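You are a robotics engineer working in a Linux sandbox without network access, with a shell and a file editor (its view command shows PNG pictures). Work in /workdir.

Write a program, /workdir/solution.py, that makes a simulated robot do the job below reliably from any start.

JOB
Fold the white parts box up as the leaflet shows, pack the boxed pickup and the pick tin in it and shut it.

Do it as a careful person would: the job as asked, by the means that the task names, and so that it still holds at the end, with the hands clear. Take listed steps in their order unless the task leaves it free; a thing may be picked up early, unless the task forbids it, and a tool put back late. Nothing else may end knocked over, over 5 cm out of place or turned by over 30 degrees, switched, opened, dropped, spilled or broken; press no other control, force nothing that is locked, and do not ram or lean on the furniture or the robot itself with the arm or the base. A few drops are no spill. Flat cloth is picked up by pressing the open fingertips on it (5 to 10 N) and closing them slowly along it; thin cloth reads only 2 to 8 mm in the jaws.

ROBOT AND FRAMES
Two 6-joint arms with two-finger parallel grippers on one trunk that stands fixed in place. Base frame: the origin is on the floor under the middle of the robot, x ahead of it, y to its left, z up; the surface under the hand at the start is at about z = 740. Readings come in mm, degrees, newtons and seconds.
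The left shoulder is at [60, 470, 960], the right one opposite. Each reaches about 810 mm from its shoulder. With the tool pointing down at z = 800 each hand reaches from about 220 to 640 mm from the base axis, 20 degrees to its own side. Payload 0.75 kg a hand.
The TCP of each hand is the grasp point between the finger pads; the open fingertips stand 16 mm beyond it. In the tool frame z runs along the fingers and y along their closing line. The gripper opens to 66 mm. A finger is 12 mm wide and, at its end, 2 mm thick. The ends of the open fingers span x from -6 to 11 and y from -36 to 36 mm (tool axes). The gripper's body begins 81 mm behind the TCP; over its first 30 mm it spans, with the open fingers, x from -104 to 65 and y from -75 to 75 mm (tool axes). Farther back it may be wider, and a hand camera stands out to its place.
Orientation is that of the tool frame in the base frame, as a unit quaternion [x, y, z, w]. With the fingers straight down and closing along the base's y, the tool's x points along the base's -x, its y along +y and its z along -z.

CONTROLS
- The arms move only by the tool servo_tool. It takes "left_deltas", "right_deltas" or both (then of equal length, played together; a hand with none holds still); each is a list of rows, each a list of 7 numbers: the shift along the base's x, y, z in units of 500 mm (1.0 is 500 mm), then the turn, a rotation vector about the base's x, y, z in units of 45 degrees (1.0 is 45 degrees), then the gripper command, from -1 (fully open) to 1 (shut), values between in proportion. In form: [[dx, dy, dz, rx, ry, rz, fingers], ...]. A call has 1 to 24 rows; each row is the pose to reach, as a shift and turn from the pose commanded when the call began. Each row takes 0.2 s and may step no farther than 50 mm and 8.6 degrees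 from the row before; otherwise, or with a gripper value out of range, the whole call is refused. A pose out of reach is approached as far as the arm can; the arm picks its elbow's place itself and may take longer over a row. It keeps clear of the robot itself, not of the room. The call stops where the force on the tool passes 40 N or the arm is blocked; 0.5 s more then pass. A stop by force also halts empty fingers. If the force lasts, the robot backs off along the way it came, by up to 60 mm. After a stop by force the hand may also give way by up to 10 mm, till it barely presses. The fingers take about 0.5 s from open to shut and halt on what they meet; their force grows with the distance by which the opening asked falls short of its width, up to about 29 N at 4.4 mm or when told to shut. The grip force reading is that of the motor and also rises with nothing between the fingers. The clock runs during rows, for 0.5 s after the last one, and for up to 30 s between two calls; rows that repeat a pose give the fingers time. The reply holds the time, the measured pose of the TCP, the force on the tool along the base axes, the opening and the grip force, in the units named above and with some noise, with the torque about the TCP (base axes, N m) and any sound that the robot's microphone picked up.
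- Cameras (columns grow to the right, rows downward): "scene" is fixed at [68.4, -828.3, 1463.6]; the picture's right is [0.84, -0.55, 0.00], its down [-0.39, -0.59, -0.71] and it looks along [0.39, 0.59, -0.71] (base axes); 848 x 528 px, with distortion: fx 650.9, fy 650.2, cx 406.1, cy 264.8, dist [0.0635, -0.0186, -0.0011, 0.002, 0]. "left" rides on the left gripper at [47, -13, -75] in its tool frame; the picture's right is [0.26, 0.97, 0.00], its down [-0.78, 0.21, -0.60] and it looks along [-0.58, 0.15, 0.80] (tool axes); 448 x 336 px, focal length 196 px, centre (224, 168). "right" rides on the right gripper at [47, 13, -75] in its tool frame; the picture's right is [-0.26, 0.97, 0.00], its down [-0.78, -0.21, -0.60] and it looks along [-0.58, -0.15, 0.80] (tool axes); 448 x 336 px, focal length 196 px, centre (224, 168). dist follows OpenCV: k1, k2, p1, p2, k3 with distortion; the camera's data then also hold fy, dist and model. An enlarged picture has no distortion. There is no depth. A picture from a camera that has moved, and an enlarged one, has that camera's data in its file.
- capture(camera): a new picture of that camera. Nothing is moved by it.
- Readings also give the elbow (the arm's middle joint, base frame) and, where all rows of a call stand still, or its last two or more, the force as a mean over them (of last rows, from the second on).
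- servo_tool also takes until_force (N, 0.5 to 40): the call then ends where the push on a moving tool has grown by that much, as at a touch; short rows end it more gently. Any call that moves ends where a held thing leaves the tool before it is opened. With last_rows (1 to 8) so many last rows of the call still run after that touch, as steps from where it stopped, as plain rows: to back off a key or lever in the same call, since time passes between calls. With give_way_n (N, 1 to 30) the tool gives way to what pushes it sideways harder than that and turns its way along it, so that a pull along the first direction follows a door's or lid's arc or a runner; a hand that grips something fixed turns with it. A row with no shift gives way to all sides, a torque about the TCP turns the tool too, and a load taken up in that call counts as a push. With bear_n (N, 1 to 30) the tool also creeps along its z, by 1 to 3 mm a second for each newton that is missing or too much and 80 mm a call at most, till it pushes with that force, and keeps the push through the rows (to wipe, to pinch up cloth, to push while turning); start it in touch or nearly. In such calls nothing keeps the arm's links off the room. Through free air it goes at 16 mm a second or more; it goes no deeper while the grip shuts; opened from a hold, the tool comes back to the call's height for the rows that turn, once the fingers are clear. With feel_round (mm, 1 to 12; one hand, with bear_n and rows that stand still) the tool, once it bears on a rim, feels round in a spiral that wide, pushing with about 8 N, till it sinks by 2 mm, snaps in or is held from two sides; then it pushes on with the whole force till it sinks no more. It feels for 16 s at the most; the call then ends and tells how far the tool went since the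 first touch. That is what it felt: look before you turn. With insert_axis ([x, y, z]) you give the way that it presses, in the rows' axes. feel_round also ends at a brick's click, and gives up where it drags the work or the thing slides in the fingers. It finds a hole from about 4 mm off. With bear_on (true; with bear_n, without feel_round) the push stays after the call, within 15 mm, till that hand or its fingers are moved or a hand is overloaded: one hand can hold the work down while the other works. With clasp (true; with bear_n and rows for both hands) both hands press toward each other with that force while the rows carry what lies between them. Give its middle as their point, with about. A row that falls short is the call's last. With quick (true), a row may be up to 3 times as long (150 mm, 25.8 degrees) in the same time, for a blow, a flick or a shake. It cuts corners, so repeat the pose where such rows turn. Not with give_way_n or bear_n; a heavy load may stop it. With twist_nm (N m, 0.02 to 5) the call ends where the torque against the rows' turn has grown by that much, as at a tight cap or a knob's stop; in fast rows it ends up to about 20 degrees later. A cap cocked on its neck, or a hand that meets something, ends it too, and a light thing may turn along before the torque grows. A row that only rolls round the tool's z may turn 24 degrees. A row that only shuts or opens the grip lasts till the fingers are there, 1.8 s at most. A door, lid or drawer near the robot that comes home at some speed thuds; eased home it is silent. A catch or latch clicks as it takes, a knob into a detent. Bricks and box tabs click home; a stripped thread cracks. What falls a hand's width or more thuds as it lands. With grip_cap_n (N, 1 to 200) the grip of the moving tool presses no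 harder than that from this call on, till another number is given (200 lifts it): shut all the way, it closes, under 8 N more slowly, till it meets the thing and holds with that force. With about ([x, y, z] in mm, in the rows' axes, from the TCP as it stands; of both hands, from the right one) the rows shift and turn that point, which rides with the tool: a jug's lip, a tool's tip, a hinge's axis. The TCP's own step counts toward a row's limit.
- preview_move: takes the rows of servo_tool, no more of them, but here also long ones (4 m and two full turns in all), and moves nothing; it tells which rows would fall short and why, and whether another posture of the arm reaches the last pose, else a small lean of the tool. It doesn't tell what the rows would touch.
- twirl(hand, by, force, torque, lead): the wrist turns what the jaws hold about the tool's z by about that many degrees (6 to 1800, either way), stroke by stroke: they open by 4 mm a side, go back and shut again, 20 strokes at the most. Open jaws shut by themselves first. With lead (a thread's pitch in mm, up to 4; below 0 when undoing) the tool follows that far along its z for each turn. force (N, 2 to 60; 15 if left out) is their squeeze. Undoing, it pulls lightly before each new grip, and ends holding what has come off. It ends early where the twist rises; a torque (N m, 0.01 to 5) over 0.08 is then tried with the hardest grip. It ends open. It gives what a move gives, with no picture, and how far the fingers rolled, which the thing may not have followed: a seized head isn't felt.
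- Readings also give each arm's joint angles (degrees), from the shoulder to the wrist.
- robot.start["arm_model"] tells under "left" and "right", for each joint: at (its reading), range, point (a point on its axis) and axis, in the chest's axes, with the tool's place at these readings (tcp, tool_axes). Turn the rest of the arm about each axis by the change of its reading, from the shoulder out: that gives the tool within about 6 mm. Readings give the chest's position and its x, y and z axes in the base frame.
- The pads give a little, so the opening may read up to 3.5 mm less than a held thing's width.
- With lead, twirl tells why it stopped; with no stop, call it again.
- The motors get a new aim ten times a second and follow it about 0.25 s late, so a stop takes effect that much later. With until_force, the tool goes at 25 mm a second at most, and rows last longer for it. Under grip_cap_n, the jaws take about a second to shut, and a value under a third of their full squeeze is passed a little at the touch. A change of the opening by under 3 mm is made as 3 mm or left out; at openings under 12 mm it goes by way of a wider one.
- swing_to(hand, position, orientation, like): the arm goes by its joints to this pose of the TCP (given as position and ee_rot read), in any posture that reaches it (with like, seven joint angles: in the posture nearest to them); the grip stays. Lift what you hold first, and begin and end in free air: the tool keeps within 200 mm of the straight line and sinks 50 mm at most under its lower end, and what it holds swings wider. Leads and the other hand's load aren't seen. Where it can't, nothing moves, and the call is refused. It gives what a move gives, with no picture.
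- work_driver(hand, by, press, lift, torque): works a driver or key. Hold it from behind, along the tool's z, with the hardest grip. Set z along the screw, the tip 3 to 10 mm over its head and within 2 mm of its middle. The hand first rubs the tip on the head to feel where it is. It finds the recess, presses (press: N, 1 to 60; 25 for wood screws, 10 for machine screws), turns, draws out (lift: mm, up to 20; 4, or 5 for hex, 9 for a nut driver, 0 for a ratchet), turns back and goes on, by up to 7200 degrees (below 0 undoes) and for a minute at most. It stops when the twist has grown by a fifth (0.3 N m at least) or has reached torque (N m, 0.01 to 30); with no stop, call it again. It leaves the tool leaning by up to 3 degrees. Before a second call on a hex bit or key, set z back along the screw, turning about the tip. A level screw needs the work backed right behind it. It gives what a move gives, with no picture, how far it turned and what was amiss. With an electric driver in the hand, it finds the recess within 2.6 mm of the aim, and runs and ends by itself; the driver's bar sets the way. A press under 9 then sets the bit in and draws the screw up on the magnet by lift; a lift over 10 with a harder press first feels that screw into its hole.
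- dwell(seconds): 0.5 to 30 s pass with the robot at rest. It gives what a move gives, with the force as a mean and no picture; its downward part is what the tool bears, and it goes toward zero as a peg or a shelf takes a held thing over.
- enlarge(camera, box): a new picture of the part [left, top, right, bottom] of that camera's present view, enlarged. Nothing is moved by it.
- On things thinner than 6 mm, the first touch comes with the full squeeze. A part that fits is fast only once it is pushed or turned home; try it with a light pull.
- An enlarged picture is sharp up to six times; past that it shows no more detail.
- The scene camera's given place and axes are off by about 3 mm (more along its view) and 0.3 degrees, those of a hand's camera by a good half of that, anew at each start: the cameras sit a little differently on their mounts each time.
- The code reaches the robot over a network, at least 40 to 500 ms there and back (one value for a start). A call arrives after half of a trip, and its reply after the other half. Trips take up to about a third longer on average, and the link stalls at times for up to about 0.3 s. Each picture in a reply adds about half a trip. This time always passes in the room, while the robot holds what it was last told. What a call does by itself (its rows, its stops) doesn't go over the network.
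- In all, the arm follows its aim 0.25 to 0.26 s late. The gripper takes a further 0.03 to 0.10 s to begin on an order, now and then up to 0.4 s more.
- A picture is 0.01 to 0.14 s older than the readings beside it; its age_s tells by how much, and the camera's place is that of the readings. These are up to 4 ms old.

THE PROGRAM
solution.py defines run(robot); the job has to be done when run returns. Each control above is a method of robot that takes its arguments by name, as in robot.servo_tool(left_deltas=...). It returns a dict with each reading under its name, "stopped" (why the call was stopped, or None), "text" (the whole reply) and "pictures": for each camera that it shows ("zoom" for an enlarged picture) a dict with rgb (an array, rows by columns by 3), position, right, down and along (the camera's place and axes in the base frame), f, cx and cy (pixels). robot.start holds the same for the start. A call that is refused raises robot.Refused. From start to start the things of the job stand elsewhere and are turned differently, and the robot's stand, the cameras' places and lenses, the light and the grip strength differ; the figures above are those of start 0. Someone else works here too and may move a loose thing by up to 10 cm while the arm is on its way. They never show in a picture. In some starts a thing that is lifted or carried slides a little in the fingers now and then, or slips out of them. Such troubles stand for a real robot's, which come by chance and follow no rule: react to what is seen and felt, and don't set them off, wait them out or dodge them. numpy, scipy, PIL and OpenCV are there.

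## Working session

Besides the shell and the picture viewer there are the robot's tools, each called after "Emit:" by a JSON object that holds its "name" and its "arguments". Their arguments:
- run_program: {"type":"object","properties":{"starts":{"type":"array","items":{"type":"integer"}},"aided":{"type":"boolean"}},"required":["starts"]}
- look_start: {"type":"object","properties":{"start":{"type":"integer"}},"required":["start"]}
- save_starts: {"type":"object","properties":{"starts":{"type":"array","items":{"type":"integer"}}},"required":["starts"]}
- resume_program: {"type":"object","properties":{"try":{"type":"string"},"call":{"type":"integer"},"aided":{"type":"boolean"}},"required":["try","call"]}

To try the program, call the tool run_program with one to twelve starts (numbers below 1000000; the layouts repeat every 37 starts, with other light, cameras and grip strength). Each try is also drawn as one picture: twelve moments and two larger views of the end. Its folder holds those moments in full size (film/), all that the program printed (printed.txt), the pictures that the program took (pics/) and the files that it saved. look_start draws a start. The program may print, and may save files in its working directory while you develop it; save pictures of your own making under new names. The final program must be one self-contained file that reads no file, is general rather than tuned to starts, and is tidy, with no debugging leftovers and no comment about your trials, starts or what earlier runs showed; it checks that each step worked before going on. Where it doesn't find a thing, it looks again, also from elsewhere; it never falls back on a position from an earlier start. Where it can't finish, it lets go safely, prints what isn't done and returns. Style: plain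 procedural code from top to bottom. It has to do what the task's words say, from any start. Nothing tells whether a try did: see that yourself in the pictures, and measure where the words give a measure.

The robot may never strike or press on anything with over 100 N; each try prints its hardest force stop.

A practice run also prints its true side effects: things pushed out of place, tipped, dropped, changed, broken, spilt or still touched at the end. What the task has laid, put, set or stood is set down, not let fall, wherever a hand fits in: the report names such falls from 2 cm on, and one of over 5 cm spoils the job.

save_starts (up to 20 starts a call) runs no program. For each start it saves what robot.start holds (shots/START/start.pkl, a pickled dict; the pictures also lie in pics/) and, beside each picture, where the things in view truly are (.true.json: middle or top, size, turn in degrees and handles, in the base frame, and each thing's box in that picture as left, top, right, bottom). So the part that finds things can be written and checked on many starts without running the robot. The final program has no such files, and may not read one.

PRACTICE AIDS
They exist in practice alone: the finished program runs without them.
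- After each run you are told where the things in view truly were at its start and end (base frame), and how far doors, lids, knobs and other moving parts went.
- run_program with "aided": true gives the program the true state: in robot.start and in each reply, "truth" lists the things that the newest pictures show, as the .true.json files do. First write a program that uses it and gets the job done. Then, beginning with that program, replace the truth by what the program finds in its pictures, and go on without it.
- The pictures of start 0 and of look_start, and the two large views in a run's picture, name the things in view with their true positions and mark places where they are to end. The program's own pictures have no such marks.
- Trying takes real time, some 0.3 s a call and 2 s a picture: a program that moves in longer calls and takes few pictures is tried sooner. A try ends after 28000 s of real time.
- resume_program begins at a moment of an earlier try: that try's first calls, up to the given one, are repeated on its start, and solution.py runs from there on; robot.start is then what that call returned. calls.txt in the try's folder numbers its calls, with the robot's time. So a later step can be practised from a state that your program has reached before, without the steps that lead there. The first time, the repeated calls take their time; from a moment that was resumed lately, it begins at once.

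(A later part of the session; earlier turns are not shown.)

```bash
cd /workdir && cat src/f_fold.py
```

```text
# ---------------------------------------------------------------- sliding the blank

def slide(goal):
    """Press closed fingertips on the blank and slide it toward a place (x, y, turn); turning takes both hands."""
    shift, spin = np.r_[goal[:2] - MEAN[:2], 0] @ turn(0, 0, MEAN[2]), np.clip(goal[2] - MEAN[2], -35, 35)
    front = [(0, 110), (0, 165), (55, 110), (55, 165)] if angle('front') + angle('top') < 2 else []
    empty = not any(packed(item) for item in PLACES)

    def grip(hand, spots):
        return easiest(hand, holds(hand, spots), lambda option: [
            (point, option[1], tip_of(), 0) for point in (option[0], turn(0, 0, spin) @ option[0] + shift)])

    grips = {'left': grip('left', front + [(0, 20), (35, 20)] * empty), 'right': grip('right', [(0, -210), (0, -160), (35, -210)])}
    if abs(spin) < 2.5 or min(margin for margin, _ in grips.values()) < 3:
        spin = 0.
        grips = {'right': grip('right', [(0, -20), (35, -20)] * empty + [(0, -160), (0, -210)])}
        if grips['right'][0] < 3:
            grips = {'left': grip('left', [(0, -20), (35, -20)] * empty + front)}
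    log('  slide', MEAN[:3], goal, {hand: round(grip[0]) for hand, grip in grips.items()})  # DEV
    count, plans = int(max(2, (np.linalg.norm(shift) + 4 * abs(spin)) / 8)), {}
    for hand, (margin, hold) in grips.items():
        if margin < 0:
            raise Failed('no hand can slide the box')
        touch_down(hand, *hold, lowest_tip(hold[1]), 0, 9)
    for hand, (_, (point, R)) in grips.items():
        path = [turn(0, 0, part * spin) @ point + part * shift for part in np.linspace(0, 1, count + 1)]
        plans[hand] = [step_at(hand, b, R, lowest_tip(R), 0, 4 * unit(b - a) - 9 * UP) for a, b in zip(path, path[1:])]
        plans[hand].append(step_at(hand, path[-1], R, lowest_tip(R), 0, -9 * UP))
    play(plans)
    lift_off(*grips)
    MEAN[PLACE] = goal[0], goal[1], MEAN[2] + spin


def work_x(panel=''):
    """The floor's x for work on a panel: well on the bench, and for the far ones well off the leaflet."""
    room = NOW['leaflet'][cells([(540, y) for y in range(-280, 80, 20)])].min() if panel.startswith('far') else 99
    return max(392 - np.clip(50 - room, 0, 36), NOW['edge'] + 98)


def bring_to(y, panel=''):
    """Slide the blank, square to the bench, to where a panel is in reach."""
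    goal = np.array([work_x(panel), y, 0])
    for _ in range(7):
        if (np.abs(goal - MEAN[PLACE]) < [12, 20, 6]).all():
            return
        let_go()
        slide(goal)
        park(*HANDS)
        find_blank()
    raise Failed('the box does not slide to its place')


# ---------------------------------------------------------------- folding with one hand
# One fingertip presses on the card inside a crease. The other takes the panel by its cut edge,
# and the hand rolls about the first. Card springs back to about 0.6 of a fold, so it takes a
# few bites, and the last one folds the panel far over.

PINCHES = {     # crease: a point on it, the way out from it, the panel's width
    'far side': ((86.5, -15), (1, 0), 51.7), 'near side': ((-86.5, -15), (-1, 0), 51.7),
    'far wing': ((82.5, -222), (1, 0), 44.), 'near wing': ((-82.5, -222), (-1, 0), 44.),
    'flap': ((0, -287), (0, -1), 44.7), 'top': ((0, 132.5), (0, 1), 56.8)}


def bite(hand, crease, fold, overfold):
    """Roll up a panel that stands at the angle fold, a high one to overfold; gives where it should come to rest."""
    hinge, out, width = PINCHES[crease]
    out = np.r_[out, 0.]
    reach, depth = width * cos(fold) + HALF_CARD * sin(fold), max(0, width * sin(fold) - 3)
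    spare = 5 if fold < 55 else 9
    inset = np.clip(FULL - spare - reach, 5, 8 if fold < 10 else 45)
    most = min(42, np.degrees(np.arctan2(27, inset)))
    anchor = np.r_[hinge, 2 * HALF_CARD] - inset * out
    gap = min(FULL, inset + reach + spare)

    def sticking(roll):
        """The panel's angle while its edge stays on the finger where it was taken."""
        return roll + np.degrees(np.arcsin(min(.95, (depth + inset * sin(roll)) / width)))

    def span(roll, fold):
        """The opening at which the outer finger holds the panel at an angle."""
        if fold - roll < 90:
            return width * cos(fold - roll) + HALF_CARD * sin(fold - roll) + inset * cos(roll) - 3 * sin(roll)
        return (HALF_CARD + inset * sin(fold) + 3.3 * cos(fold)) / sin(fold - roll)

    def pose(option, roll, gap):
        finger, sideways = option
        tip = tip_of(gap, finger) + [6 * finger * np.sign(sideways), 0, 0]
        return anchor, leaning(out, finger, -roll, sideways), tip, gap

    def steps(stages, squeeze):
        return {hand: [step_at(hand, *pose(option, roll, gap)[:3], max(0, gap - squeeze), -17 * UP) for roll, gap in stages]}

    rolling = [(roll, span(roll, sticking(roll))) for roll in np.linspace(0, most, 18)]
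    while -width * cos(overfold) > inset - 2 + (width * sin(overfold) - HALF_CARD) * sin(most) / cos(most):
        overfold -= 1
    closing = [(most, gap) for gap in np.linspace(rolling[-1][1], span(most, overfold), 9)[1:]] if fold > 32 else []
    option = choose(hand, SIDEWAYS, lambda option: [pose(option, *stage) for stage in [(0, gap)] + rolling[5::4] + closing[-1:]])
    tilt = -2.8 if fold < 4 else 0
    touch_down(hand, *pose(option, tilt, gap), 17)
    rep(f'bite {crease} {fold:.0f}', hand, pose(option, 0, gap)[2])  # DEV
    if not closing:
        play(steps([(tilt, inset + reach)], FULL), grip_cap_n=10.5)
        log(f'  gripped {opening(hand)} expected {inset + reach:.1f}')  # DEV
        for part in (rolling[:6], rolling[6:9], rolling[9:12], rolling[12:]) if fold < 12 else [rolling[1::2]]:
            play(steps(part, FULL))
            if fold < 12: rep('   roll', hand, pose(option, 0, opening(hand))[2])  # DEV
    elif play(steps([(0, inset + reach)] + rolling[1::2], 2), grip_cap_n=10):
        play(steps(closing, 2), grip_cap_n=18)
    rep(f'done inset {inset:.0f}', hand, pose(option, 0, opening(hand))[2])  # DEV
    gap = min(FULL, opening(hand) + 2)
    anchor, R = tool_in_box(hand, pose(option, 0, gap)[2])
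    plan = [step_at(hand, anchor, R, pose(option, 0, gap)[2], gap, -5 * UP)
            for gap in np.linspace(gap, FULL, 2 + int((FULL - gap) / 7))[1:]]
    tip = pose(option, 0, FULL)[2]
    plan = line(hand, anchor + 3 * UP, R, tip, FULL, after=plan + plan[-1:])
    away = above(hand, anchor - 45 * R[:, 2] + 45 * UP, R, tip, 0)
    play({hand: line(hand, away, R, tip, FULL, pace=20, after=plan)})
    return max(fold, .6 * (overfold if closing else sticking(most)) - 6)


def fold_up(hand, crease, goal, overfold, y):
    """Bite after bite, till the panel rests at the goal's angle or higher."""
    for attempt in itertools.count():
        if angle(crease) >= goal:
            return
        if attempt == 8:
            raise Failed(f'the {crease} does not stay up')
        bring_to(y, crease)
        fold = angle(crease)
        rest = bite(hand, crease, fold, overfold)
        ears = {ear: (-26, angle(ear), 4) for ear in carried_by(crease)[1:] if rest > 60}
        measure(hand, **{crease: (max(fold - 15, -2), rest, rest + 14)}, **ears)


def curl_inner_wall():
    """Two bites bend the inner wall up far enough for a fingertip to get under it."""
    for _ in range(5):
        fold = angle('top') + angle('inner')
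        if fold >= 13:
            return
        bring_to(FRONT_WORK)
        bite('left', 'top', fold, 100)
        expect(FOLD['top'], 4 if fold < 4 else 9, .5)
        measure('left', inner=(-10, angle('top'), 30))
    raise Failed('the inner wall does not come up')


# ---------------------------------------------------------------- folding with both hands

def press_side(hand, side, overfold):
    """Closed fingertips press a standing side wall far over, so that it springs back to upright; gives how far."""
    s = 1 if side == 'far' else -1
    inward = np.array([-s, 0, 0.])

    def pose(R, fold, force):
        along, across = sin(fold) * UP - cos(fold) * inward, sin(fold) * inward + cos(fold) * UP
        return np.array([s * 86.5, -15, HALF_CARD]) + 43 * along - HALF_CARD * across, R, tip_of(), 0, force * across

    start = min(52, angle(side + ' side') - 18)
    options = [(abs(lean) / 3 + abs(back) / 3, turn(lean, 0, 0) @ turn(0, back, 0) @ turn(0, 0, yaw) @ DOWN)
               for lean in (0, 12, 24) for back in (0, -12) for yaw in (90, -90)]
    R = choose(hand, options, lambda R: [pose(R, fold, 0)[:4] for fold in (start, 170)])
    fly(hand, *pose(R, start, 0)[:4], check=True)
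    play({hand: through(hand, [pose(R, *stage) for stage in ((70, 0), (90, .5), (110, 1.5), (130, 2.5), (145, 4))])})
    for force in range(5, 27, 2):
        free = play({hand: through(hand, [pose(R, overfold + 2, force)])})
        u, _, z = tool_in_box(hand, tip_of())[0]
        fold = 183 - np.degrees(np.arctan2(z - HALF_CARD, 86.5 - abs(u)))
        if force > 12: rep(f'press {side} {force} {fold:.1f}', hand)  # DEV
        if not free or fold > overfold - .7:
            break
    play({hand: through(hand, [pose(R, *stage) for stage in ((150, 2), (130, 1), (110, 0), (90, 0), (65, 0))])})
    play({hand: rise(hand, 95)})
    measure(hand, **{side + ' side': (68, 89, 98)}, **{f'{side} {end} ear': (-44, -26, 0) for end in ('front', 'back')})
    return fold


def fold_ear(hand, side, end):
    """Low down, the outer finger sweeps an ear in; then the inner one pinches it flat to the side wall."""
    s, e = (1 if side == 'far' else -1), (1 if end == 'front' else -1)
    inward, onward = np.array([-s, 0, 0.]), np.array([0, e, 0.])
    ear = f'{side} {end} ear'

    def pose(option, outer, fold, gap, force=0.):
        """One finger's corner on the ear's outer face; the inner one has the other outside the wall."""
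        finger, lean = option
        along, across = sin(fold) * inward + cos(fold) * onward, cos(fold) * inward - sin(fold) * onward
        point = np.array([s * 86.5, e * 79, 9.5 + 15 * sin(lean)]) + 44 * along - HALF_CARD * across
        gap += 0 if outer else 44 * sin(fold)
        R = leaning(inward, finger, -4 if outer else 4, s * e * lean)
        tip = tip_of(gap, finger if outer else -finger) - [6 * np.sign(onward @ R[:, 0]), 0, 0]
        return point, R, tip, gap, force * across

    sweep = [(True, min(angle(ear), 0) - 24, 44), (True, 0, 36, .5)] + [(True, fold, 30, 1.2) for fold in range(20, 101, 20)]
    sweep += [(True, fold, 30) for fold in (80, 55, 30)]
    pinch = [(False, max(angle(ear), 50) - 25, 17)] + [(False, fold, 9, 1) for fold in (60, 80, 100)]
    pinch += [(False, 120, 6), (False, 140, 4), (False, 158, 2), (False, 175, 0), (False, 176, 0), (False, 177, 0)]
    pinch += [(False, 150, 8), (False, 120, 12), (False, 95, 14), (False, 70, 15)]
    stroke = sweep if angle(ear) < 42 else pinch
    options = [(abs(lean - 20) / 2, (finger, lean)) for finger in (1, -1) for lean in (12, 20, 28)]
    option = choose(hand, options, lambda option: [pose(option, *stage)[:4] for stage in stroke[::3]])
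    fly(hand, *pose(option, *stroke[0])[:4], height=80, check=True)
    for first in range(1, len(stroke), 3):
        for _ in range(2):
            if play({hand: through(hand, [pose(option, *stage) for stage in stroke[first:first + 3]])}, grip_cap_n=15):
                break
            if first > 6:
                break
        rep(ear, hand, pose(option, *stroke[first:first + 3][-1])[2])  # DEV
    play({hand: rise(hand, 95)})
    wall = {side + ' side': (78, angle(side + ' side'), 94)}
    measure(hand, **wall, **{ear: (-36, 53, 70) if stroke is sweep else (30, 95, 104)})


def on_inner_wall(option, folds, along, force=0., off=0., low=14.):
    """One fingertip on the inner wall's outer face, some way along from its crease; the other backs the front wall, low down."""
    finger, sideways = option
    frames = panel_frames(np.r_[folds, np.zeros(11)])
    axes, shift = frames['inner']
    point = axes @ [0, 139.5 + along, -HALF_CARD] + shift + off * FRONTWARD
    across, up = 83.1 - point[1], point[2] - low
    if sum(folds) < 165:
        lean, gap = np.interp(folds[0], [0, 60], [42, 55]), np.interp(folds[0], [15, 75], [0, FULL])
    else:
        lean, gap = np.clip(np.degrees(np.arctan2(up, across)), 0, 55), min(FULL, np.hypot(up, across))
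    return point, leaning(FRONTWARD, finger, lean, sideways), tip_of(gap, finger), gap, force * axes[:, 2]


def on_front_wall(option, fold, force=0., off=0.):
    """The lower fingertip on the front wall's outer face, with the upper one well over the inner wall."""
    finger, sideways = option
    axes, shift = frames_with(front=fold)['front']
    point = axes @ [0, 81.6 + 36, -HALF_CARD] + shift + off * FRONTWARD
    return point, leaning(FRONTWARD, finger, 55, sideways), tip_of(FULL, -finger), FULL, force * axes[:, 2]


def stroke_front(hand, stages, folds=()):
    """Push the front wall through some folds, if any, then the inner wall through some stages."""
    def poses(option):
        return [on_front_wall(option, *fold) for fold in folds] + [on_inner_wall(option, *stage) for stage in stages]

    option = choose(hand, SIDEWAYS, lambda option: [pose[:4] for pose in poses(option)[::3]], frames_with(front=90, top=90, inner=90))
    fly(hand, *poses(option)[0][:4], check=True)
    follow(hand, poses(option)[1:], grip_cap_n=200)
    return option


def raise_front(hand):
    """A fingertip under the curled inner wall raises the front wall, far enough for it to stay half up."""
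    front, top, inner = now = angle('front'), angle('top'), angle('inner')
    stages = [(now, 36, 0, 32), (now, 36, .5, 8)]
    stages += [((fold, top + 9, inner + 14), 36, 1.5) for fold in (15, 30, 45, 60, 74, 86) if fold > front]
    stroke_front(hand, stages + [((fold, top + 3, inner + 4), 36) for fold in (58, 28)])
    play({hand: rise(hand, 140)})
    expect(FOLD['top'], top + 5, 2)
    measure(hand, front=(front, 44, 60), inner=(inner - 8, inner + 3, inner + 20))


def break_wall_top(hand):
    """Clamp the inner wall and the narrow top together and bend them over, so that the top's crease gives.
    It would else stay stiff and leave all the fold to its neighbour."""
    def pose(option, front, top, inner, gap, along=3.):
        finger, sideways = option
        frames = frames_with(front=front, top=top, inner=inner)
        axes, shift = frames['top' if along < 7 else 'inner']
        R = leaning(FRONTWARD, finger, 90 - front - top - inner, sideways)
        return axes @ [0, 132.5 + along, 0] + shift, R, tip_of() + [6 * finger * np.sign(sideways), 0, 0], gap, NO_PUSH

    front, top, inner = now = angle('front'), angle('top'), angle('inner')
    bent = [(40, fold, 0, 0) for fold in (35, 50) if fold > top + inner] + [(35, 65, 0, 0), (30, 80, 0, 0)]
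    stages = [(*now, 56, 75), (*now, 46, 30), (*now, 30), (front, top + inner, 0, 0)] + bent
    stages += [(38, 55, 0, 0), (42, 40, 4, 0), (42, 38, 8, 44), (42, 38, 8, 56, 75)]
    option = choose(hand, SIDEWAYS, lambda option: [pose(option, *stage)[:4] for stage in stages])
    fly(hand, *pose(option, *stages[0])[:4], height=130)
    follow(hand, [pose(option, *stage) for stage in stages[1:]], grip_cap_n=200)
    expect(FOLD['inner'], min(inner, 12), 3)
    measure(hand, front=(25, 42, 56), top=(0, 40, 56))


def pinch_front(hand, finger, sideways):
    """Close the double wall. The hand rocks as it squeezes, to lift the tabs, which would else wedge on the floor."""
    height = tool_in_box(hand, tip_of(opening(hand), finger))[0][2]

    def rock(lean, gap):
        point = np.array([0, 83.1 - max(gap, min(opening(hand), gap + 12), 8) / 2, height])
        play({hand: line(hand, point, leaning(FRONTWARD, finger, lean, sideways), tip_of(), gap, least=4)})
        fine(f'pinch {lean}')  # DEV

    for lean, gap in ((-2, 28), (2, 20), (6, 12), (6, 0), (0, 0)):
        rock(lean, gap)
    for _ in range(4):
        if opening(hand) > 9.5:
            for lean in (-6, 0, 7, 0):
                rock(lean, 0)
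    return height


def roll_front(hand):
    """Roll the inner wall over the ears, pinch the double wall and drag its tabs into their slots."""
    front, top, inner = now = angle('front'), angle('top'), angle('inner')
    if top + inner < 75:
        folds, stages = [], [(now, 22, 0, 25), (now, 22, .5, 5)]
        stages += [((fold, top + 5, inner + 5), 22, 1.5) for fold in (62, 76) if fold > front]
        stages += [((86, max(top + 5, 42), 32), 22, 2), ((87, 60, 32), 23, 3), ((87, 78, 32), 26, 3), ((88, 86, 38), 34, 2)]
    else:
        folds = [(40, 0, 36), (40, 0), (55, 1), (72, 2), (90, 3.5)]
        stages = [((90, 50, 38), 32, 0, 0, 32), ((90, 64, 48), 36, .5, 0, 28), ((90, 74, 50), 40, 1, 0, 20)]
    finger, sideways = stroke_front(hand, stages + [((90, 84, 52), 43), ((90, 86, 64), 43)], folds)
    point, R = np.array([0, 78.5, pinch_front(hand, finger, sideways)]), leaning(FRONTWARD, finger, 0, sideways)
    if opening(hand) < 11:
        for down, force, squeeze in ((0, 8, 18), (2, 14, 18), (4, 16, 14), (6, 14, 10)):
            play({hand: line(hand, point - down * UP, R, tip_of(), 0, -force * UP, least=5)}, grip_cap_n=squeeze)
            fine('drag')  # DEV
        play({hand: line(hand, point - 6 * UP, R, tip_of(), 30, -6 * UP, least=3)})
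    else:
        play({hand: line(hand, point, R, tip_of(), 56, least=5)})
    play({hand: rise(hand, 95)})
    fine('up')  # DEV


def lock_front(hand):
    """Press the top of the double wall square over each tab; True if both have clicked into their slots."""
    for u in (47, -47):
        point = np.array([u, 76.5, 55.])
        R = choose(hand, postures(hand, point, (-90, 90)), lambda R: [(point, R, tip_of(), 0)])
        touch_down(hand, point, R, lowest_tip(R), 0, 3)
        for force in (12, 20, 25, 25):
            if not play({hand: line(hand, point, R, lowest_tip(R), 0, -force * UP, least=5)}):
                break
        fine('lock')  # DEV
        lift_off(hand)
    return NOW['clicks'] >= 2
```

```bash
cd /workdir && cat src/g_pack.py src/i_run.py src/dev.py src/t_exp.py
```

```text
# ---------------------------------------------------------------- moving the things to pack

def find_item(item):
    for picture in views(('left', 380, 200), ('left', 450, 20), ('left', 330, 330)):
        if see_item(picture, item):
            return
    raise Failed(f'the {item} is nowhere to be seen')


def grasp(place, lean, gap, up=0.):
    """The left hand's pose for an item at a place; the jaws close across the place's direction."""
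    point = in_box([place[0], place[1], place[3] + 12.5 + 4 * abs(sin(lean)) + up])
    return point, turn(0, 0, place[2] - MEAN[2]) @ turn(0, lean, 0) @ DOWN, tip_of() - [0, 0, 7], gap


def room_round(item, place, points):
    """The least room, from all but the item itself, at some points (along, across, up) of a place."""
    points = np.array(points, float) @ turn(0, 0, place[2]).T + place[[0, 1, 3]]
    room = np.minimum(NOW['room'][cells(points)], card_distance(in_box(points), panel_frames(MEAN[3:17]))).min()
    for other in set(PLACES) - {item}:
        outline = cv2.convexHull(np.float32(item_corners(other, PLACES[other])[:, :2]))
        room = min(room, *(-cv2.pointPolygonTest(outline, tuple(point[:2]), True) for point in points))
    return room


def finger_room(item, place):
    return room_round(item, place, [(0, side * across, up) for side in (1, -1) for across, up in ((37, 18), (45, 30))])


def body_room(item, place):
    outline = np.array(ITEMS[item][3])
    points = outline[::3] if item == 'tin' else outline[0] * list(itertools.product(np.linspace(-1, 1, 7), (-1, 0, 1)))
    return room_round(item, place, [(*at, 24) for at in points] + [(0, 0, 24)])


def carry_height():
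    """How high an item is lifted: no higher than the walls need."""
    return 76. if angle('far side') > 5 else 34.


def ways_to_take(item):
    x, y, spin, level = PLACES[item]
    return [np.array([x, y, yaw, level]) for yaw in (range(0, 360, 20) if item == 'tin' else (spin, spin + 180))]


def plan_carry(item, goals):
    """The lean of the hand, its direction at the item and the place, of some (cost, place), that go best together."""
    takes = [(max(0, 16 - finger_room(item, take)) + abs((take[2] + 230) % 360 - 180) / 90, take) for take in ways_to_take(item)]
    goals = [(cost, place + [0, 0, half, 0]) for cost, place in goals for half in (0, 180)]
    plans = []
    for lean in (0, 12, -12, 24, -24, 36, -36):
        def poses(place):
            return [grasp(place, lean, FULL, up) for up in ((0, carry_height()) if place[3] > BENCH else (0,))]

        (first, take), (second, goal) = easiest('left', takes, poses), easiest('left', goals, poses)
        if min(first, second) > 0:
            plans.append((min(first, second, 14) - abs(lean) / 4 + min(finger_room(item, take), 12), lean, take, goal))
    if not plans:
        raise Failed(f'the {item} is out of reach')
    log(f'  carry {item}', max(plans, key=lambda plan: plan[0]))  # DEV
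    return max(plans, key=lambda plan: plan[0])[1:]


def spot_item(item, place, lean):
    """Look at an item from over a place, and from beside that if it glares or a finger hides it."""
    for offset, up in (((0, 0), 70), ((-30, 25), 90), ((-45, -20), 120)):
        point, R, tip, gap = grasp(place + [*offset, 0, 0], lean, FULL, up)
        fly('left', above('left', point, R, tip, 0), R, tip, gap)
        if see_item(photo('left'), item):
            return
    find_item(item)


def holding(item):
    return ARMS['left']['gap'] == 0 and abs(opening('left') - ITEMS[item][2]) < 5


def stays_at(item, take):
    """Whether an item was last seen at about a place, which is then made exact."""
    shift, spin = PLACES[item] - take, (PLACES[item][2] - take[2] + 90) % 180 - 90
    shift[2] = spin if item == 'pickup' else 0
    take += shift
    return np.linalg.norm(shift) < 16


def pick_up(item, take, lean):
    """Close the jaws on an item, with a last look from close by; False if it is gone from its place."""
    spot_item(item, take, lean)
    if not stays_at(item, take):
        return False
    gap = ITEMS[item][2] + 10 if take[3] > BENCH else FULL
    fly('left', *grasp(take, lean, gap, 30), height=60)
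    if see_item(photo('left'), item) and not stays_at(item, take):
        return False
    glide('left', line('left', *grasp(take, lean, gap), pace=7, after=line('left', *grasp(take, lean, gap, 24))))
    play({'left': line('left', *grasp(take, lean, 0), least=7)}, grip_cap_n=20)
    rep(f'took {item}', 'left', grasp(take, lean, 0)[2])  # DEV
    if holding(item):
        glide('left', line('left', *grasp(take, lean, 0, 20), pace=7))
    return holding(item)


def move_over(goal, lean):
    """Lift what the hand holds and carry it, level, to over a place."""
    point, R, tip, _ = grasp(goal, lean, 0, carry_height())
    start, axes = tool_in_box('left', tip)
    plan = line('left', above('left', start, axes, tip, point[2]), axes, tip, 0, pace=15)
    change = solve('left', above('left', point, R, tip, 0), R, tip) - plan[-1][0]
    spin = np.degrees(np.arctan2(axes[:, 1] @ np.cross(R[:, 1], UP), axes[:, 1] @ R[:, 1]))
    spin += 360 * round((change[0] - change[5] - spin) / 360)
    for left in np.linspace(1, 0, 9)[1:]:
        via, turned = point + left * (start - point) * [1, 1, 0], turn(0, 0, -left * spin) @ R
        plan = line('left', above('left', via, turned, tip, 0), turned, tip, 0, pace=22, after=plan)
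    glide('left', plan)


def set_down(item, goal, lean):
    """Lower an item at a place till it bears; False if it is lost on the way."""
    point, R, tip, _ = grasp(goal, lean, 0)
    move_over(goal, lean)
    if goal[3] > BENCH:
        watch('left')
    glide('left', line('left', point + 14 * UP, R, tip, 0, pace=12))
    plan = line('left', point - UP, R, tip, 0, pace=4)
    done = holding(item) and play({'left': line('left', point - UP, R, tip, 0, -2 * UP, after=plan)})
    rep('set', 'left', tip)  # DEV
    if holding(item) and tool_in_box('left', tip)[0][2] > point[2] + 7:
        raise Failed('it comes down on something')
    return done


def carry(item, places):
    """Take an item from above and set it down at one of some places; False if it moves or slips away."""
    lean, take, goal = plan_carry(item, places(item))
    try:
        done = pick_up(item, take, lean) and set_down(item, goal, lean)
    except Failed as trouble:
        print(f'carrying the {item}: {trouble}')
        log('  carry:', trouble)  # DEV
        done = False
    if holding(item) and not done:
        set_down(item, take, lean)
    point, R = tool_in_box('left', tip_of())
    play({'left': line('left', point, R, tip_of(), max(opening('left'), ITEMS[item][2] + 9), least=4)})
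    play({'left': rise('left', 90)})
    if done:
        spot_item(item, goal, lean)
    else:
        find_item(item)
        find_blank()
    return done


def packed(item):
    corners = in_box(item_corners(item, PLACES[item]))
    return (np.abs(corners[:, 0]) < 76).all() and (np.abs(corners[:, 1] + 8) < 72).all() and angle('front') > 80


def in_the_way(item):
    x, y = item_corners(item, PLACES[item]).T[:2]
    x -= work_x()
    return not packed(item) and ((y < 110) & (x < 170) | (y < 182) & (np.abs(x) < 125)).any()


def free_places(item):
    """The roomiest places, with a cost, on the bench to the left of the work."""
    places = []
    for x, y, yaw in itertools.product(range(285, 590, 15), range(212, 400, 12), (0, 90)):
        place = np.array([x, y + 25 * (yaw and item == 'pickup'), yaw, BENCH], float)
        room = min(body_room(item, place), finger_room(item, place), x - NOW['edge'] - 50)
        places.append((abs(y - 235) / 15 + abs(x - PLACES[item][0]) / 60 - min(room, 24), place))
    return sorted(places, key=lambda pair: pair[0])[:24]


def clear_way():
    """Stand the things to pack aside, if they lie where the blank is to be folded."""
    for item in ITEMS:
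        find_item(item)
    for _ in range(12):
        blocking = [item for item in ('tin', 'pickup') if in_the_way(item)]
        if not blocking:
            return
        carry(blocking[0], free_places)
    raise Failed('the things to pack stay in the way')


def places_inside(item):
    """The roomiest places, with a cost, on the box's floor; the pickup goes along one side."""
    origin, axes = box_pose()
    spots = itertools.product((-36, 36), (-8,), (90,))
    if item == 'tin':
        spots = itertools.product((-40, 0, 40), (-42, -25, -8, 10, 26), (0, 90))
    places = [np.r_[(origin + axes @ [u, v, 0])[:2], MEAN[2] + yaw, BENCH + 2 * HALF_CARD] for u, v, yaw in spots]
    return sorted(((-min(body_room(item, place), 16) - min(finger_room(item, place), 16), place) for place in places),
                  key=lambda pair: pair[0])[:6]


def pack():
    """Set both things in the box. One that is far off is first brought nearer; one that fell in is set down anew."""
    for item in ITEMS:
        find_item(item)
        for _ in range(8):
            if not packed(item):
                find_blank()
                bring_to(PACKING)
                far = np.linalg.norm(PLACES[item][:2] - SHOULDER['left'][:2]) > 620 and PLACES[item][3] == BENCH
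                laid = carry(item, free_places if far else places_inside)
                if not laid and packed(item) and max(finger_room(item, take) for take in ways_to_take(item)) > 2:
                    carry(item, places_inside)
        if not packed(item):
            raise Failed(f'the {item} is not in the box')

# ---------------------------------------------------------------- the job

SIDE_WORK, FRONT_WORK, PACKING, LID_WORK = -95., -35., 10., -55.    # the floor's y at which each part is in reach


def survey():
    """With the arms aside, find the blank and the things to pack, and map the bench."""
    find_blank(0)
    picture = photo('scene')
    for item in ITEMS:
        see_item(picture, item)
    map_room(picture)


def get_ready():
    survey()
    for hand in HANDS:
        calibrate(hand)
    survey()


def raise_sides():
    if min(angle('far side'), angle('near side')) < 60:
        clear_way()
    for side in ('far', 'near'):
        fold_up('right', side + ' side', 62, 147, SIDE_WORK)
    for side, overfold in (('far', 155.5), ('near', 157.)):
        for _ in range(4):
            if angle(side + ' side') < 87.8:
                bring_to(SIDE_WORK)
                hold_down('left', [(0, 160), (0, 110)])
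                overfold = press_side('right', side, overfold) + np.clip(90 - angle(side + ' side'), 0, 5)
        if angle(side + ' side') < 85:
            raise Failed(f'the {side} side does not stay upright')
    let_go()


def turn_ears_in():
    for end, hand, holder, y in (('back', 'right', 'left', SIDE_WORK), ('front', 'left', 'right', FRONT_WORK)):
        for side in ('near', 'far') if end == 'back' else ('far', 'near'):
            ear = f'{side} {end} ear'
            for _ in range(5):
                if angle(ear) < 86:
                    bring_to(y, ear)
                    hold_down(holder, [(0, v * np.sign(SHOULDER[holder][1])) for v in (60, 110)])
                    fold_ear(hand, side, end)
            if angle(ear) < 86:
                raise Failed(f'the {ear} does not stay in')
        let_go()


def close_front():
    if angle('front') < 10:
        curl_inner_wall()
    bring_to(FRONT_WORK)
    hold_down('right', [(0, -50), (0, -110)])
    checkpoint('curled')  # DEV
    for attempt in itertools.count():
        curl = angle('top') + angle('inner')
        if curl >= 75 or curl >= 42 and angle('front') >= 28:
            break
        if attempt == 5:
            raise Failed('the front wall does not stay bent')
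        if angle('front') < 28:
            raise_front('left')
        else:
            break_wall_top('left')
        hold_down('right', [(0, -50), (0, -110)])
    checkpoint('broken')  # DEV
    if angle('front') < 80:
        NOW['clicks'] = 0
        roll_front('left')
        expect([FOLD['front'], FOLD['top'], FOLD['inner']], [90, 80, 99], [1, 4, 4])
    if not NOW['clicks']:
        expect(FOLD['top'], 55, 4)
        measure('left', front=(20, 55, 92), inner=(24, 50, 66))
    square = [FOLD[crease] for crease in ('front', 'far side', 'near side', 'far front ear', 'near front ear')]
    if angle('front') > 80:
        expect(square, 89.5, .7)
    if angle('front') < 80 or not lock_front('left'):
        raise Failed('the tabs do not click home')
    expect(square + [FOLD['top'], FOLD['inner']], 89.7, .3)
    let_go()


def raise_wings_and_flap():
    for wing in ('far wing', 'near wing'):
        fold_up('right', wing, 90, 168, FRONT_WORK)
    fold_up('right', 'flap', 50, 100, FRONT_WORK)


def let_go():
    """Take the pressure off, back each hand out the way its fingers point, and park it."""
    for hand in ('right', 'left'):
        point, R = tool_in_box(hand, tip_of())
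        if hand == 'left' and any(holding(item) for item in ITEMS):
            play({hand: line(hand, np.r_[point[:2], 6], R, tip_of(), 0, pace=5)}, until_force=8)
            settle(hand)
            point = tool_in_box(hand, tip_of())[0]
        if point[2] < 150:
            if ARMS[hand]['torque'].any():
                lift_off(hand)
            point, R = tool_in_box(hand, tip_of())
            gap = min(FULL, max(ARMS[hand]['gap'], opening(hand) + 8 * (opening(hand) > 2)))
            plan = line(hand, point, R, tip_of(), gap, least=2)
            play({hand: line(hand, above(hand, point - 45 * R[:, 2] + 15 * UP, R, tip_of(), 0), R, tip_of(), gap, pace=15, after=plan)})
        park(hand)


STEPS = (get_ready, raise_sides, turn_ears_in, close_front, raise_wings_and_flap, pack, shut)
SPRUNG = {      # creases that may stand anywhere in these ranges when a step is broken off
    close_front: {'front': (-2, 92), 'inner': (-10, 66)},
    shut: {'back': (-2, 92), 'lid': (-8, 96), 'flap': (20, 95)}}


def work(steps):
    for number, step in enumerate(steps):
        for attempt in range(4):
            try:
                log('STEP', step.__name__, attempt)  # DEV
                if attempt:
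                    let_go()
                    find_blank(8, SPRUNG.get(step))
                step()
                checkpoint(step.__name__)  # DEV
                break
            except Failed as trouble:
                print(f'{step.__name__}: {trouble}')
                log('FAILED', trouble)  # DEV
                DEV['fails'] = DEV.get('fails', 0) + 1  # DEV
                if DEV.get('strict') or DEV['fails'] > DEV.get('most', 99): return  # DEV
        else:
            print('Not done:', ', '.join(step.__name__.replace('_', ' ') for step in steps[number:]))
            return


def begin(robot):
    start_up(robot)
    NOW['leaflet'] = np.full(PLAN.shape[:2], 999.)
    MEAN[PLACE] = 400, -100, 0
    for hand in HANDS:
        choose_parking(hand)


import pickle, time
from PIL import Image
np.set_printoptions(precision=1,suppress=True,linewidth=220)
DEV=dict(truth={},n=0,fresh=set(),seen=set())
def log(*a):
    with open('log.txt','a') as f: print(*a,file=f)
TRUE={'left side':'far side','right side':'near side','left front ear':'far front ear','right front ear':'near front ear','left back ear':'far back ear','right back ear':'near back ear','front wall':'front','wall top':'top','inner wall':'inner','back wall':'back','lid':'lid','left lid wing':'far wing','right lid wing':'near wing','lid flap':'flap'}
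SHORT=dict(zip(TRUE.values(),'Sf Sn Eff Efn Ebf Ebn F T I B L Wf Wn P'.split()))
def note(r):
    DEV['calls']=DEV.get('calls',0)+1
    if 'truth' in r: DEV['fresh']=set()
    if 'left_position' in r: DEV['seen']=set()
    for t in r.get('truth',[]):
        k=t['name'].replace('white parts box ',''); k=TRUE.get(k,k); DEV['truth'][k]=t; DEV['fresh'].add(k); DEV['seen'].add(k)
    if r.get('stopped'): log('   STOP',r['stopped'][:200])
    if 'left_position' in r:
        for h in HANDS:
            f=np.array(r[h+'_wrist_force'])
            if np.linalg.norm(f)>33: log(f'   force {h} #{DEV["calls"]}',f)
        for l in r['text'].split('\n'):
            if l.strip() and not l.startswith(('left_','right_','time','chest','left joints','right joints','stop','truth')): log('   >>',l[:250])
def truth():
    T=DEV['truth']
    if 'white parts box' not in T: return ''
    b=T['white parts box']
    return ' '.join(f"{v}={T[k]['now']:.0f}" for k,v in SHORT.items() if k in DEV['fresh'] and abs(T[k]['now'])>0.5)+(f" box={b['centre'][0]:.0f},{b['centre'][1]:.0f},{b['centre'][2]:.0f},{(b['yaw']%360)-180:.0f} t{b['tilt']}" if 'white parts box' in DEV['fresh'] else '')
def belief():
    sd=np.sqrt(np.diag(COVARIANCE))
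    return ' '.join(f"{v}={angle(k):.0f}"+(f"~{sd[FOLD[k]]:.0f}" if sd[FOLD[k]]>1.5 else '') for k,v in SHORT.items() if abs(angle(k))>1)+f" box={MEAN[0]:.1f},{MEAN[1]:.1f},{MEAN[2]:.1f}"
def rep(tag,hand,tip=None):
    tip=tip_of() if tip is None else tip
    p,R=tool_in_box(hand,tip); o,ax=box_pose(); p0,R0=forward(hand,ARMS[hand]['q'])[:2]; r=NOW['reply']
    log(f"{tag} {hand[0]} #{DEV.get('calls')} tip={p} miss={p-(p0+R0@tip-o)@ax} F={np.round(np.array(r[hand+'_wrist_force'])@ax).astype(int)} w={opening(hand)}/{r[hand+'_grip_force']} |",changes())
def keep(name,im):
    DEV['n']+=1; Image.fromarray(im).save(f"s{DEV['n']:03d}_{name}.png")
def overlay(c,x,shown,good):
    k=2 if c['rgb'].shape[1]<500 else 1; im=cv2.resize(np.ascontiguousarray(c['rgb']),None,fx=k,fy=k,interpolation=cv2.INTER_CUBIC)
    if len(shown):
        eye,R,fr=view_of(c,x); at=pixels(c,(edge_points(eye,fr)[0][shown]-eye)@R)
        for p,g in zip(at,good): cv2.circle(im,tuple(int(v) for v in np.round((p+.5)*k-.5)),1,(0,255,0) if g else (255,0,0),-1)
    return im
def show_fit(c,x,shown,good,moved):
    DEV.setdefault('fits',[]).append(f"{c['camera'][0]}{good.sum()}/{len(shown)}")
    if DEV.get('offline'): DEV.setdefault('ims',[]).append((c,x.copy(),shown,good))
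def keep_look(pictures,moved,unsure):
    DEV['fits']=[]; DEV['before']=MEAN.copy()
    if DEV.get('offline'): return
    DEV['n']+=1
    pickle.dump(([dict((k,v) for k,v in c.items() if k not in('grey','free','open')) for c in pictures],moved,unsure,MEAN.copy(),COVARIANCE.copy(),NOW['mount'],dict(DEV['truth']),set(DEV['seen']),{h:np.r_[joints(h),opening(h)] for h in HANDS}),open(f"p{DEV['n']:03d}.pkl",'wb'))
def done_look(fits,unsure):
    T=DEV['truth']; errs={k:angle(k)-T[k]['now'] for k in CREASES if k in DEV['seen']}
    out=f"  look{DEV['n']} {'' if fits else 'NOFIT '}{' '.join(DEV['fits'])} "+' '.join(f"{SHORT[k]}={angle(k):.0f}~{doubt(k):.0f}"+(f"({T[k]['now']:.0f})" if k in T else '') for k in CREASES if k in unsure or abs(errs.get(k,0))>4)
    if 'white parts box' in T: out+=f" box={MEAN[:3]} off={MEAN[:3]-true_place()}"
    bad=[k for k in errs if abs(errs[k])>5]
    if bad and fits: out+=' BAD'
    if DEV.get('assist') and not DEV.get('offline'):
        for k in bad: expect(FOLD[k],T[k]['now'],1.5)
    log(out); DEV['seen']=set()
def snap(name,at=(0,0,0),half=150):
    o,ax=box_pose(); c=photo('scene',o+ax@np.array(at,float),half); keep(name,c['rgb']); return c
def from_truth():
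    note(NOW['robot'].start); DEV['calls']=0; b=DEV['truth']['white parts box']; MEAN[:3]=b['centre'][0],b['centre'][1],b['yaw']%360-180
import os
def checkpoint(name):
    pickle.dump((MEAN.copy(),COVARIANCE.copy(),ARMS,{k:v for k,v in NOW.items() if k!='robot'},DEV,PLACES),open(f"cp_{name}_{DEV['calls']}.pkl",'wb')); log(f"CHECKPOINT {name} call {DEV['calls']}")
def restore(robot,run,name):
    import glob
    files=glob.glob(f'/workdir/runs/{run}*/cp_{name}*.pkl'); t=getattr(robot,'start',{}).get('time')
    cps=[pickle.load(open(f,'rb')) for f in files]
    k=int(np.argmin([abs(c[3]['reply']['time']-t) for c in cps])) if t is not None and len(cps)>1 else 0
    log('RESTORE',files[k],t,cps[k][3]['reply']['time'])
    m,c,a,n,d,pl=cps[k]; MEAN[:]=m; COVARIANCE[:]=c; ARMS.update(a); NOW.update(n,robot=robot); DEV.update(d); PLACES.update(pl)
def felt(hand,tip):
    q=joints(hand); qc=inverse(hand,*ARMS[hand]['command'])+MEAN[ERRORS[hand][:6]]; sag,fr=sag_and_friction(hand,q,ARMS[hand]['torque'])
    lead=qc+sag+ARMS[hand]['sag']-q-fr*ARMS[hand]['way']; p,R,ax,pts=forward(hand,q); J=np.cross(ax,p+R@tip-pts)/1000
    w=1/(STIFFNESS*(fr+.08)); return np.linalg.lstsq(J*w[:,None],lead*STIFFNESS*w,rcond=None)[0]@box_pose()[1]
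def true_place():
    b=DEV['truth']['white parts box']; return np.array([b['centre'][0],b['centre'][1],b['yaw']%360-180.])
def probe(hand,poses):
    p0,R0=ARMS[hand]['command']
    r=NOW['robot'].preview_move(**{hand+'_deltas':[[*map(float,(p-p0)/500),*map(float,turn_of(R@R0.T)/45),-1.] for p,R in poses]}); DEV['calls']+=1
    return r['text']
def show_room(c,bare,behind):
    im=from_above(c,c['rgb']); im[bare]=im[bare]*.7+[0,70,0]; im[behind]=im[behind]*.6+[100,0,0]; im[cells([NOW['edge'],0])[0]]=255,255,0
    keep('room',np.uint8(im[::-1,::-1].clip(0,255))); log('  edge',NOW['edge'])
def item_truth(item):
    t=DEV['truth'].get({'pickup':'boxed pickup','tin':'pick tin'}[item]); return None if t is None else np.r_[t['centre'],t['yaw'],t['tilt']]
def show_item(c,item,fits):
    log(f"  see {item} {c['camera'][0]}",[(p[:3],round(float(m),1)) for p,m in fits],'||',item_truth(item))
    if not DEV.get('offline'):
        DEV['n']+=1; pickle.dump((dict((k,v) for k,v in c.items() if k not in('grey','free','open')),MEAN.copy(),item,NOW['mount'],dict(DEV['truth'])),open(f"i{DEV['n']:03d}.pkl",'wb'))
def changes():
    T=DEV['truth']; last=DEV.setdefault('last',{}); out=[]
    for k,v in SHORT.items():
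        if k in T and abs(T[k]['now']-last.get(k,0))>(.7 if k in('front','far side','near side') else 1.5): last[k]=T[k]['now']; out.append(f"{v}={last[k]:.0f}")
    if 'white parts box' in T:
        p=np.r_[true_place(),T['white parts box']['tilt']]
        if np.abs(p-last.get('box',0)).max()>1.5: last['box']=p; out.append('box=%.0f,%.0f,%.0f t%.0f'%tuple(p))
    return ' '.join(out)

def fine(tag,hand='left'):
    T=DEV['truth']
    if 'white parts box' not in T: return
    b=T['white parts box']; r=NOW['reply']; p,R=tool_in_box(hand,tip_of())
    log(tag,f"tip={p} lean={np.degrees(np.arcsin(-R[1,2])):.1f} F={np.round(np.array(r[hand+'_wrist_force'])@box_pose()[1])} w={opening(hand)}/{r[hand+'_grip_force']}",' '.join(f"{SHORT[k]}={T[k]['now']:.1f}" for k in ('front','top','inner') if k in T),b['centre'],b['tilt'])
def run(robot):
    DEV.update(most=3); note(robot.start); DEV['calls']=0
    begin(robot); work(STEPS)
```

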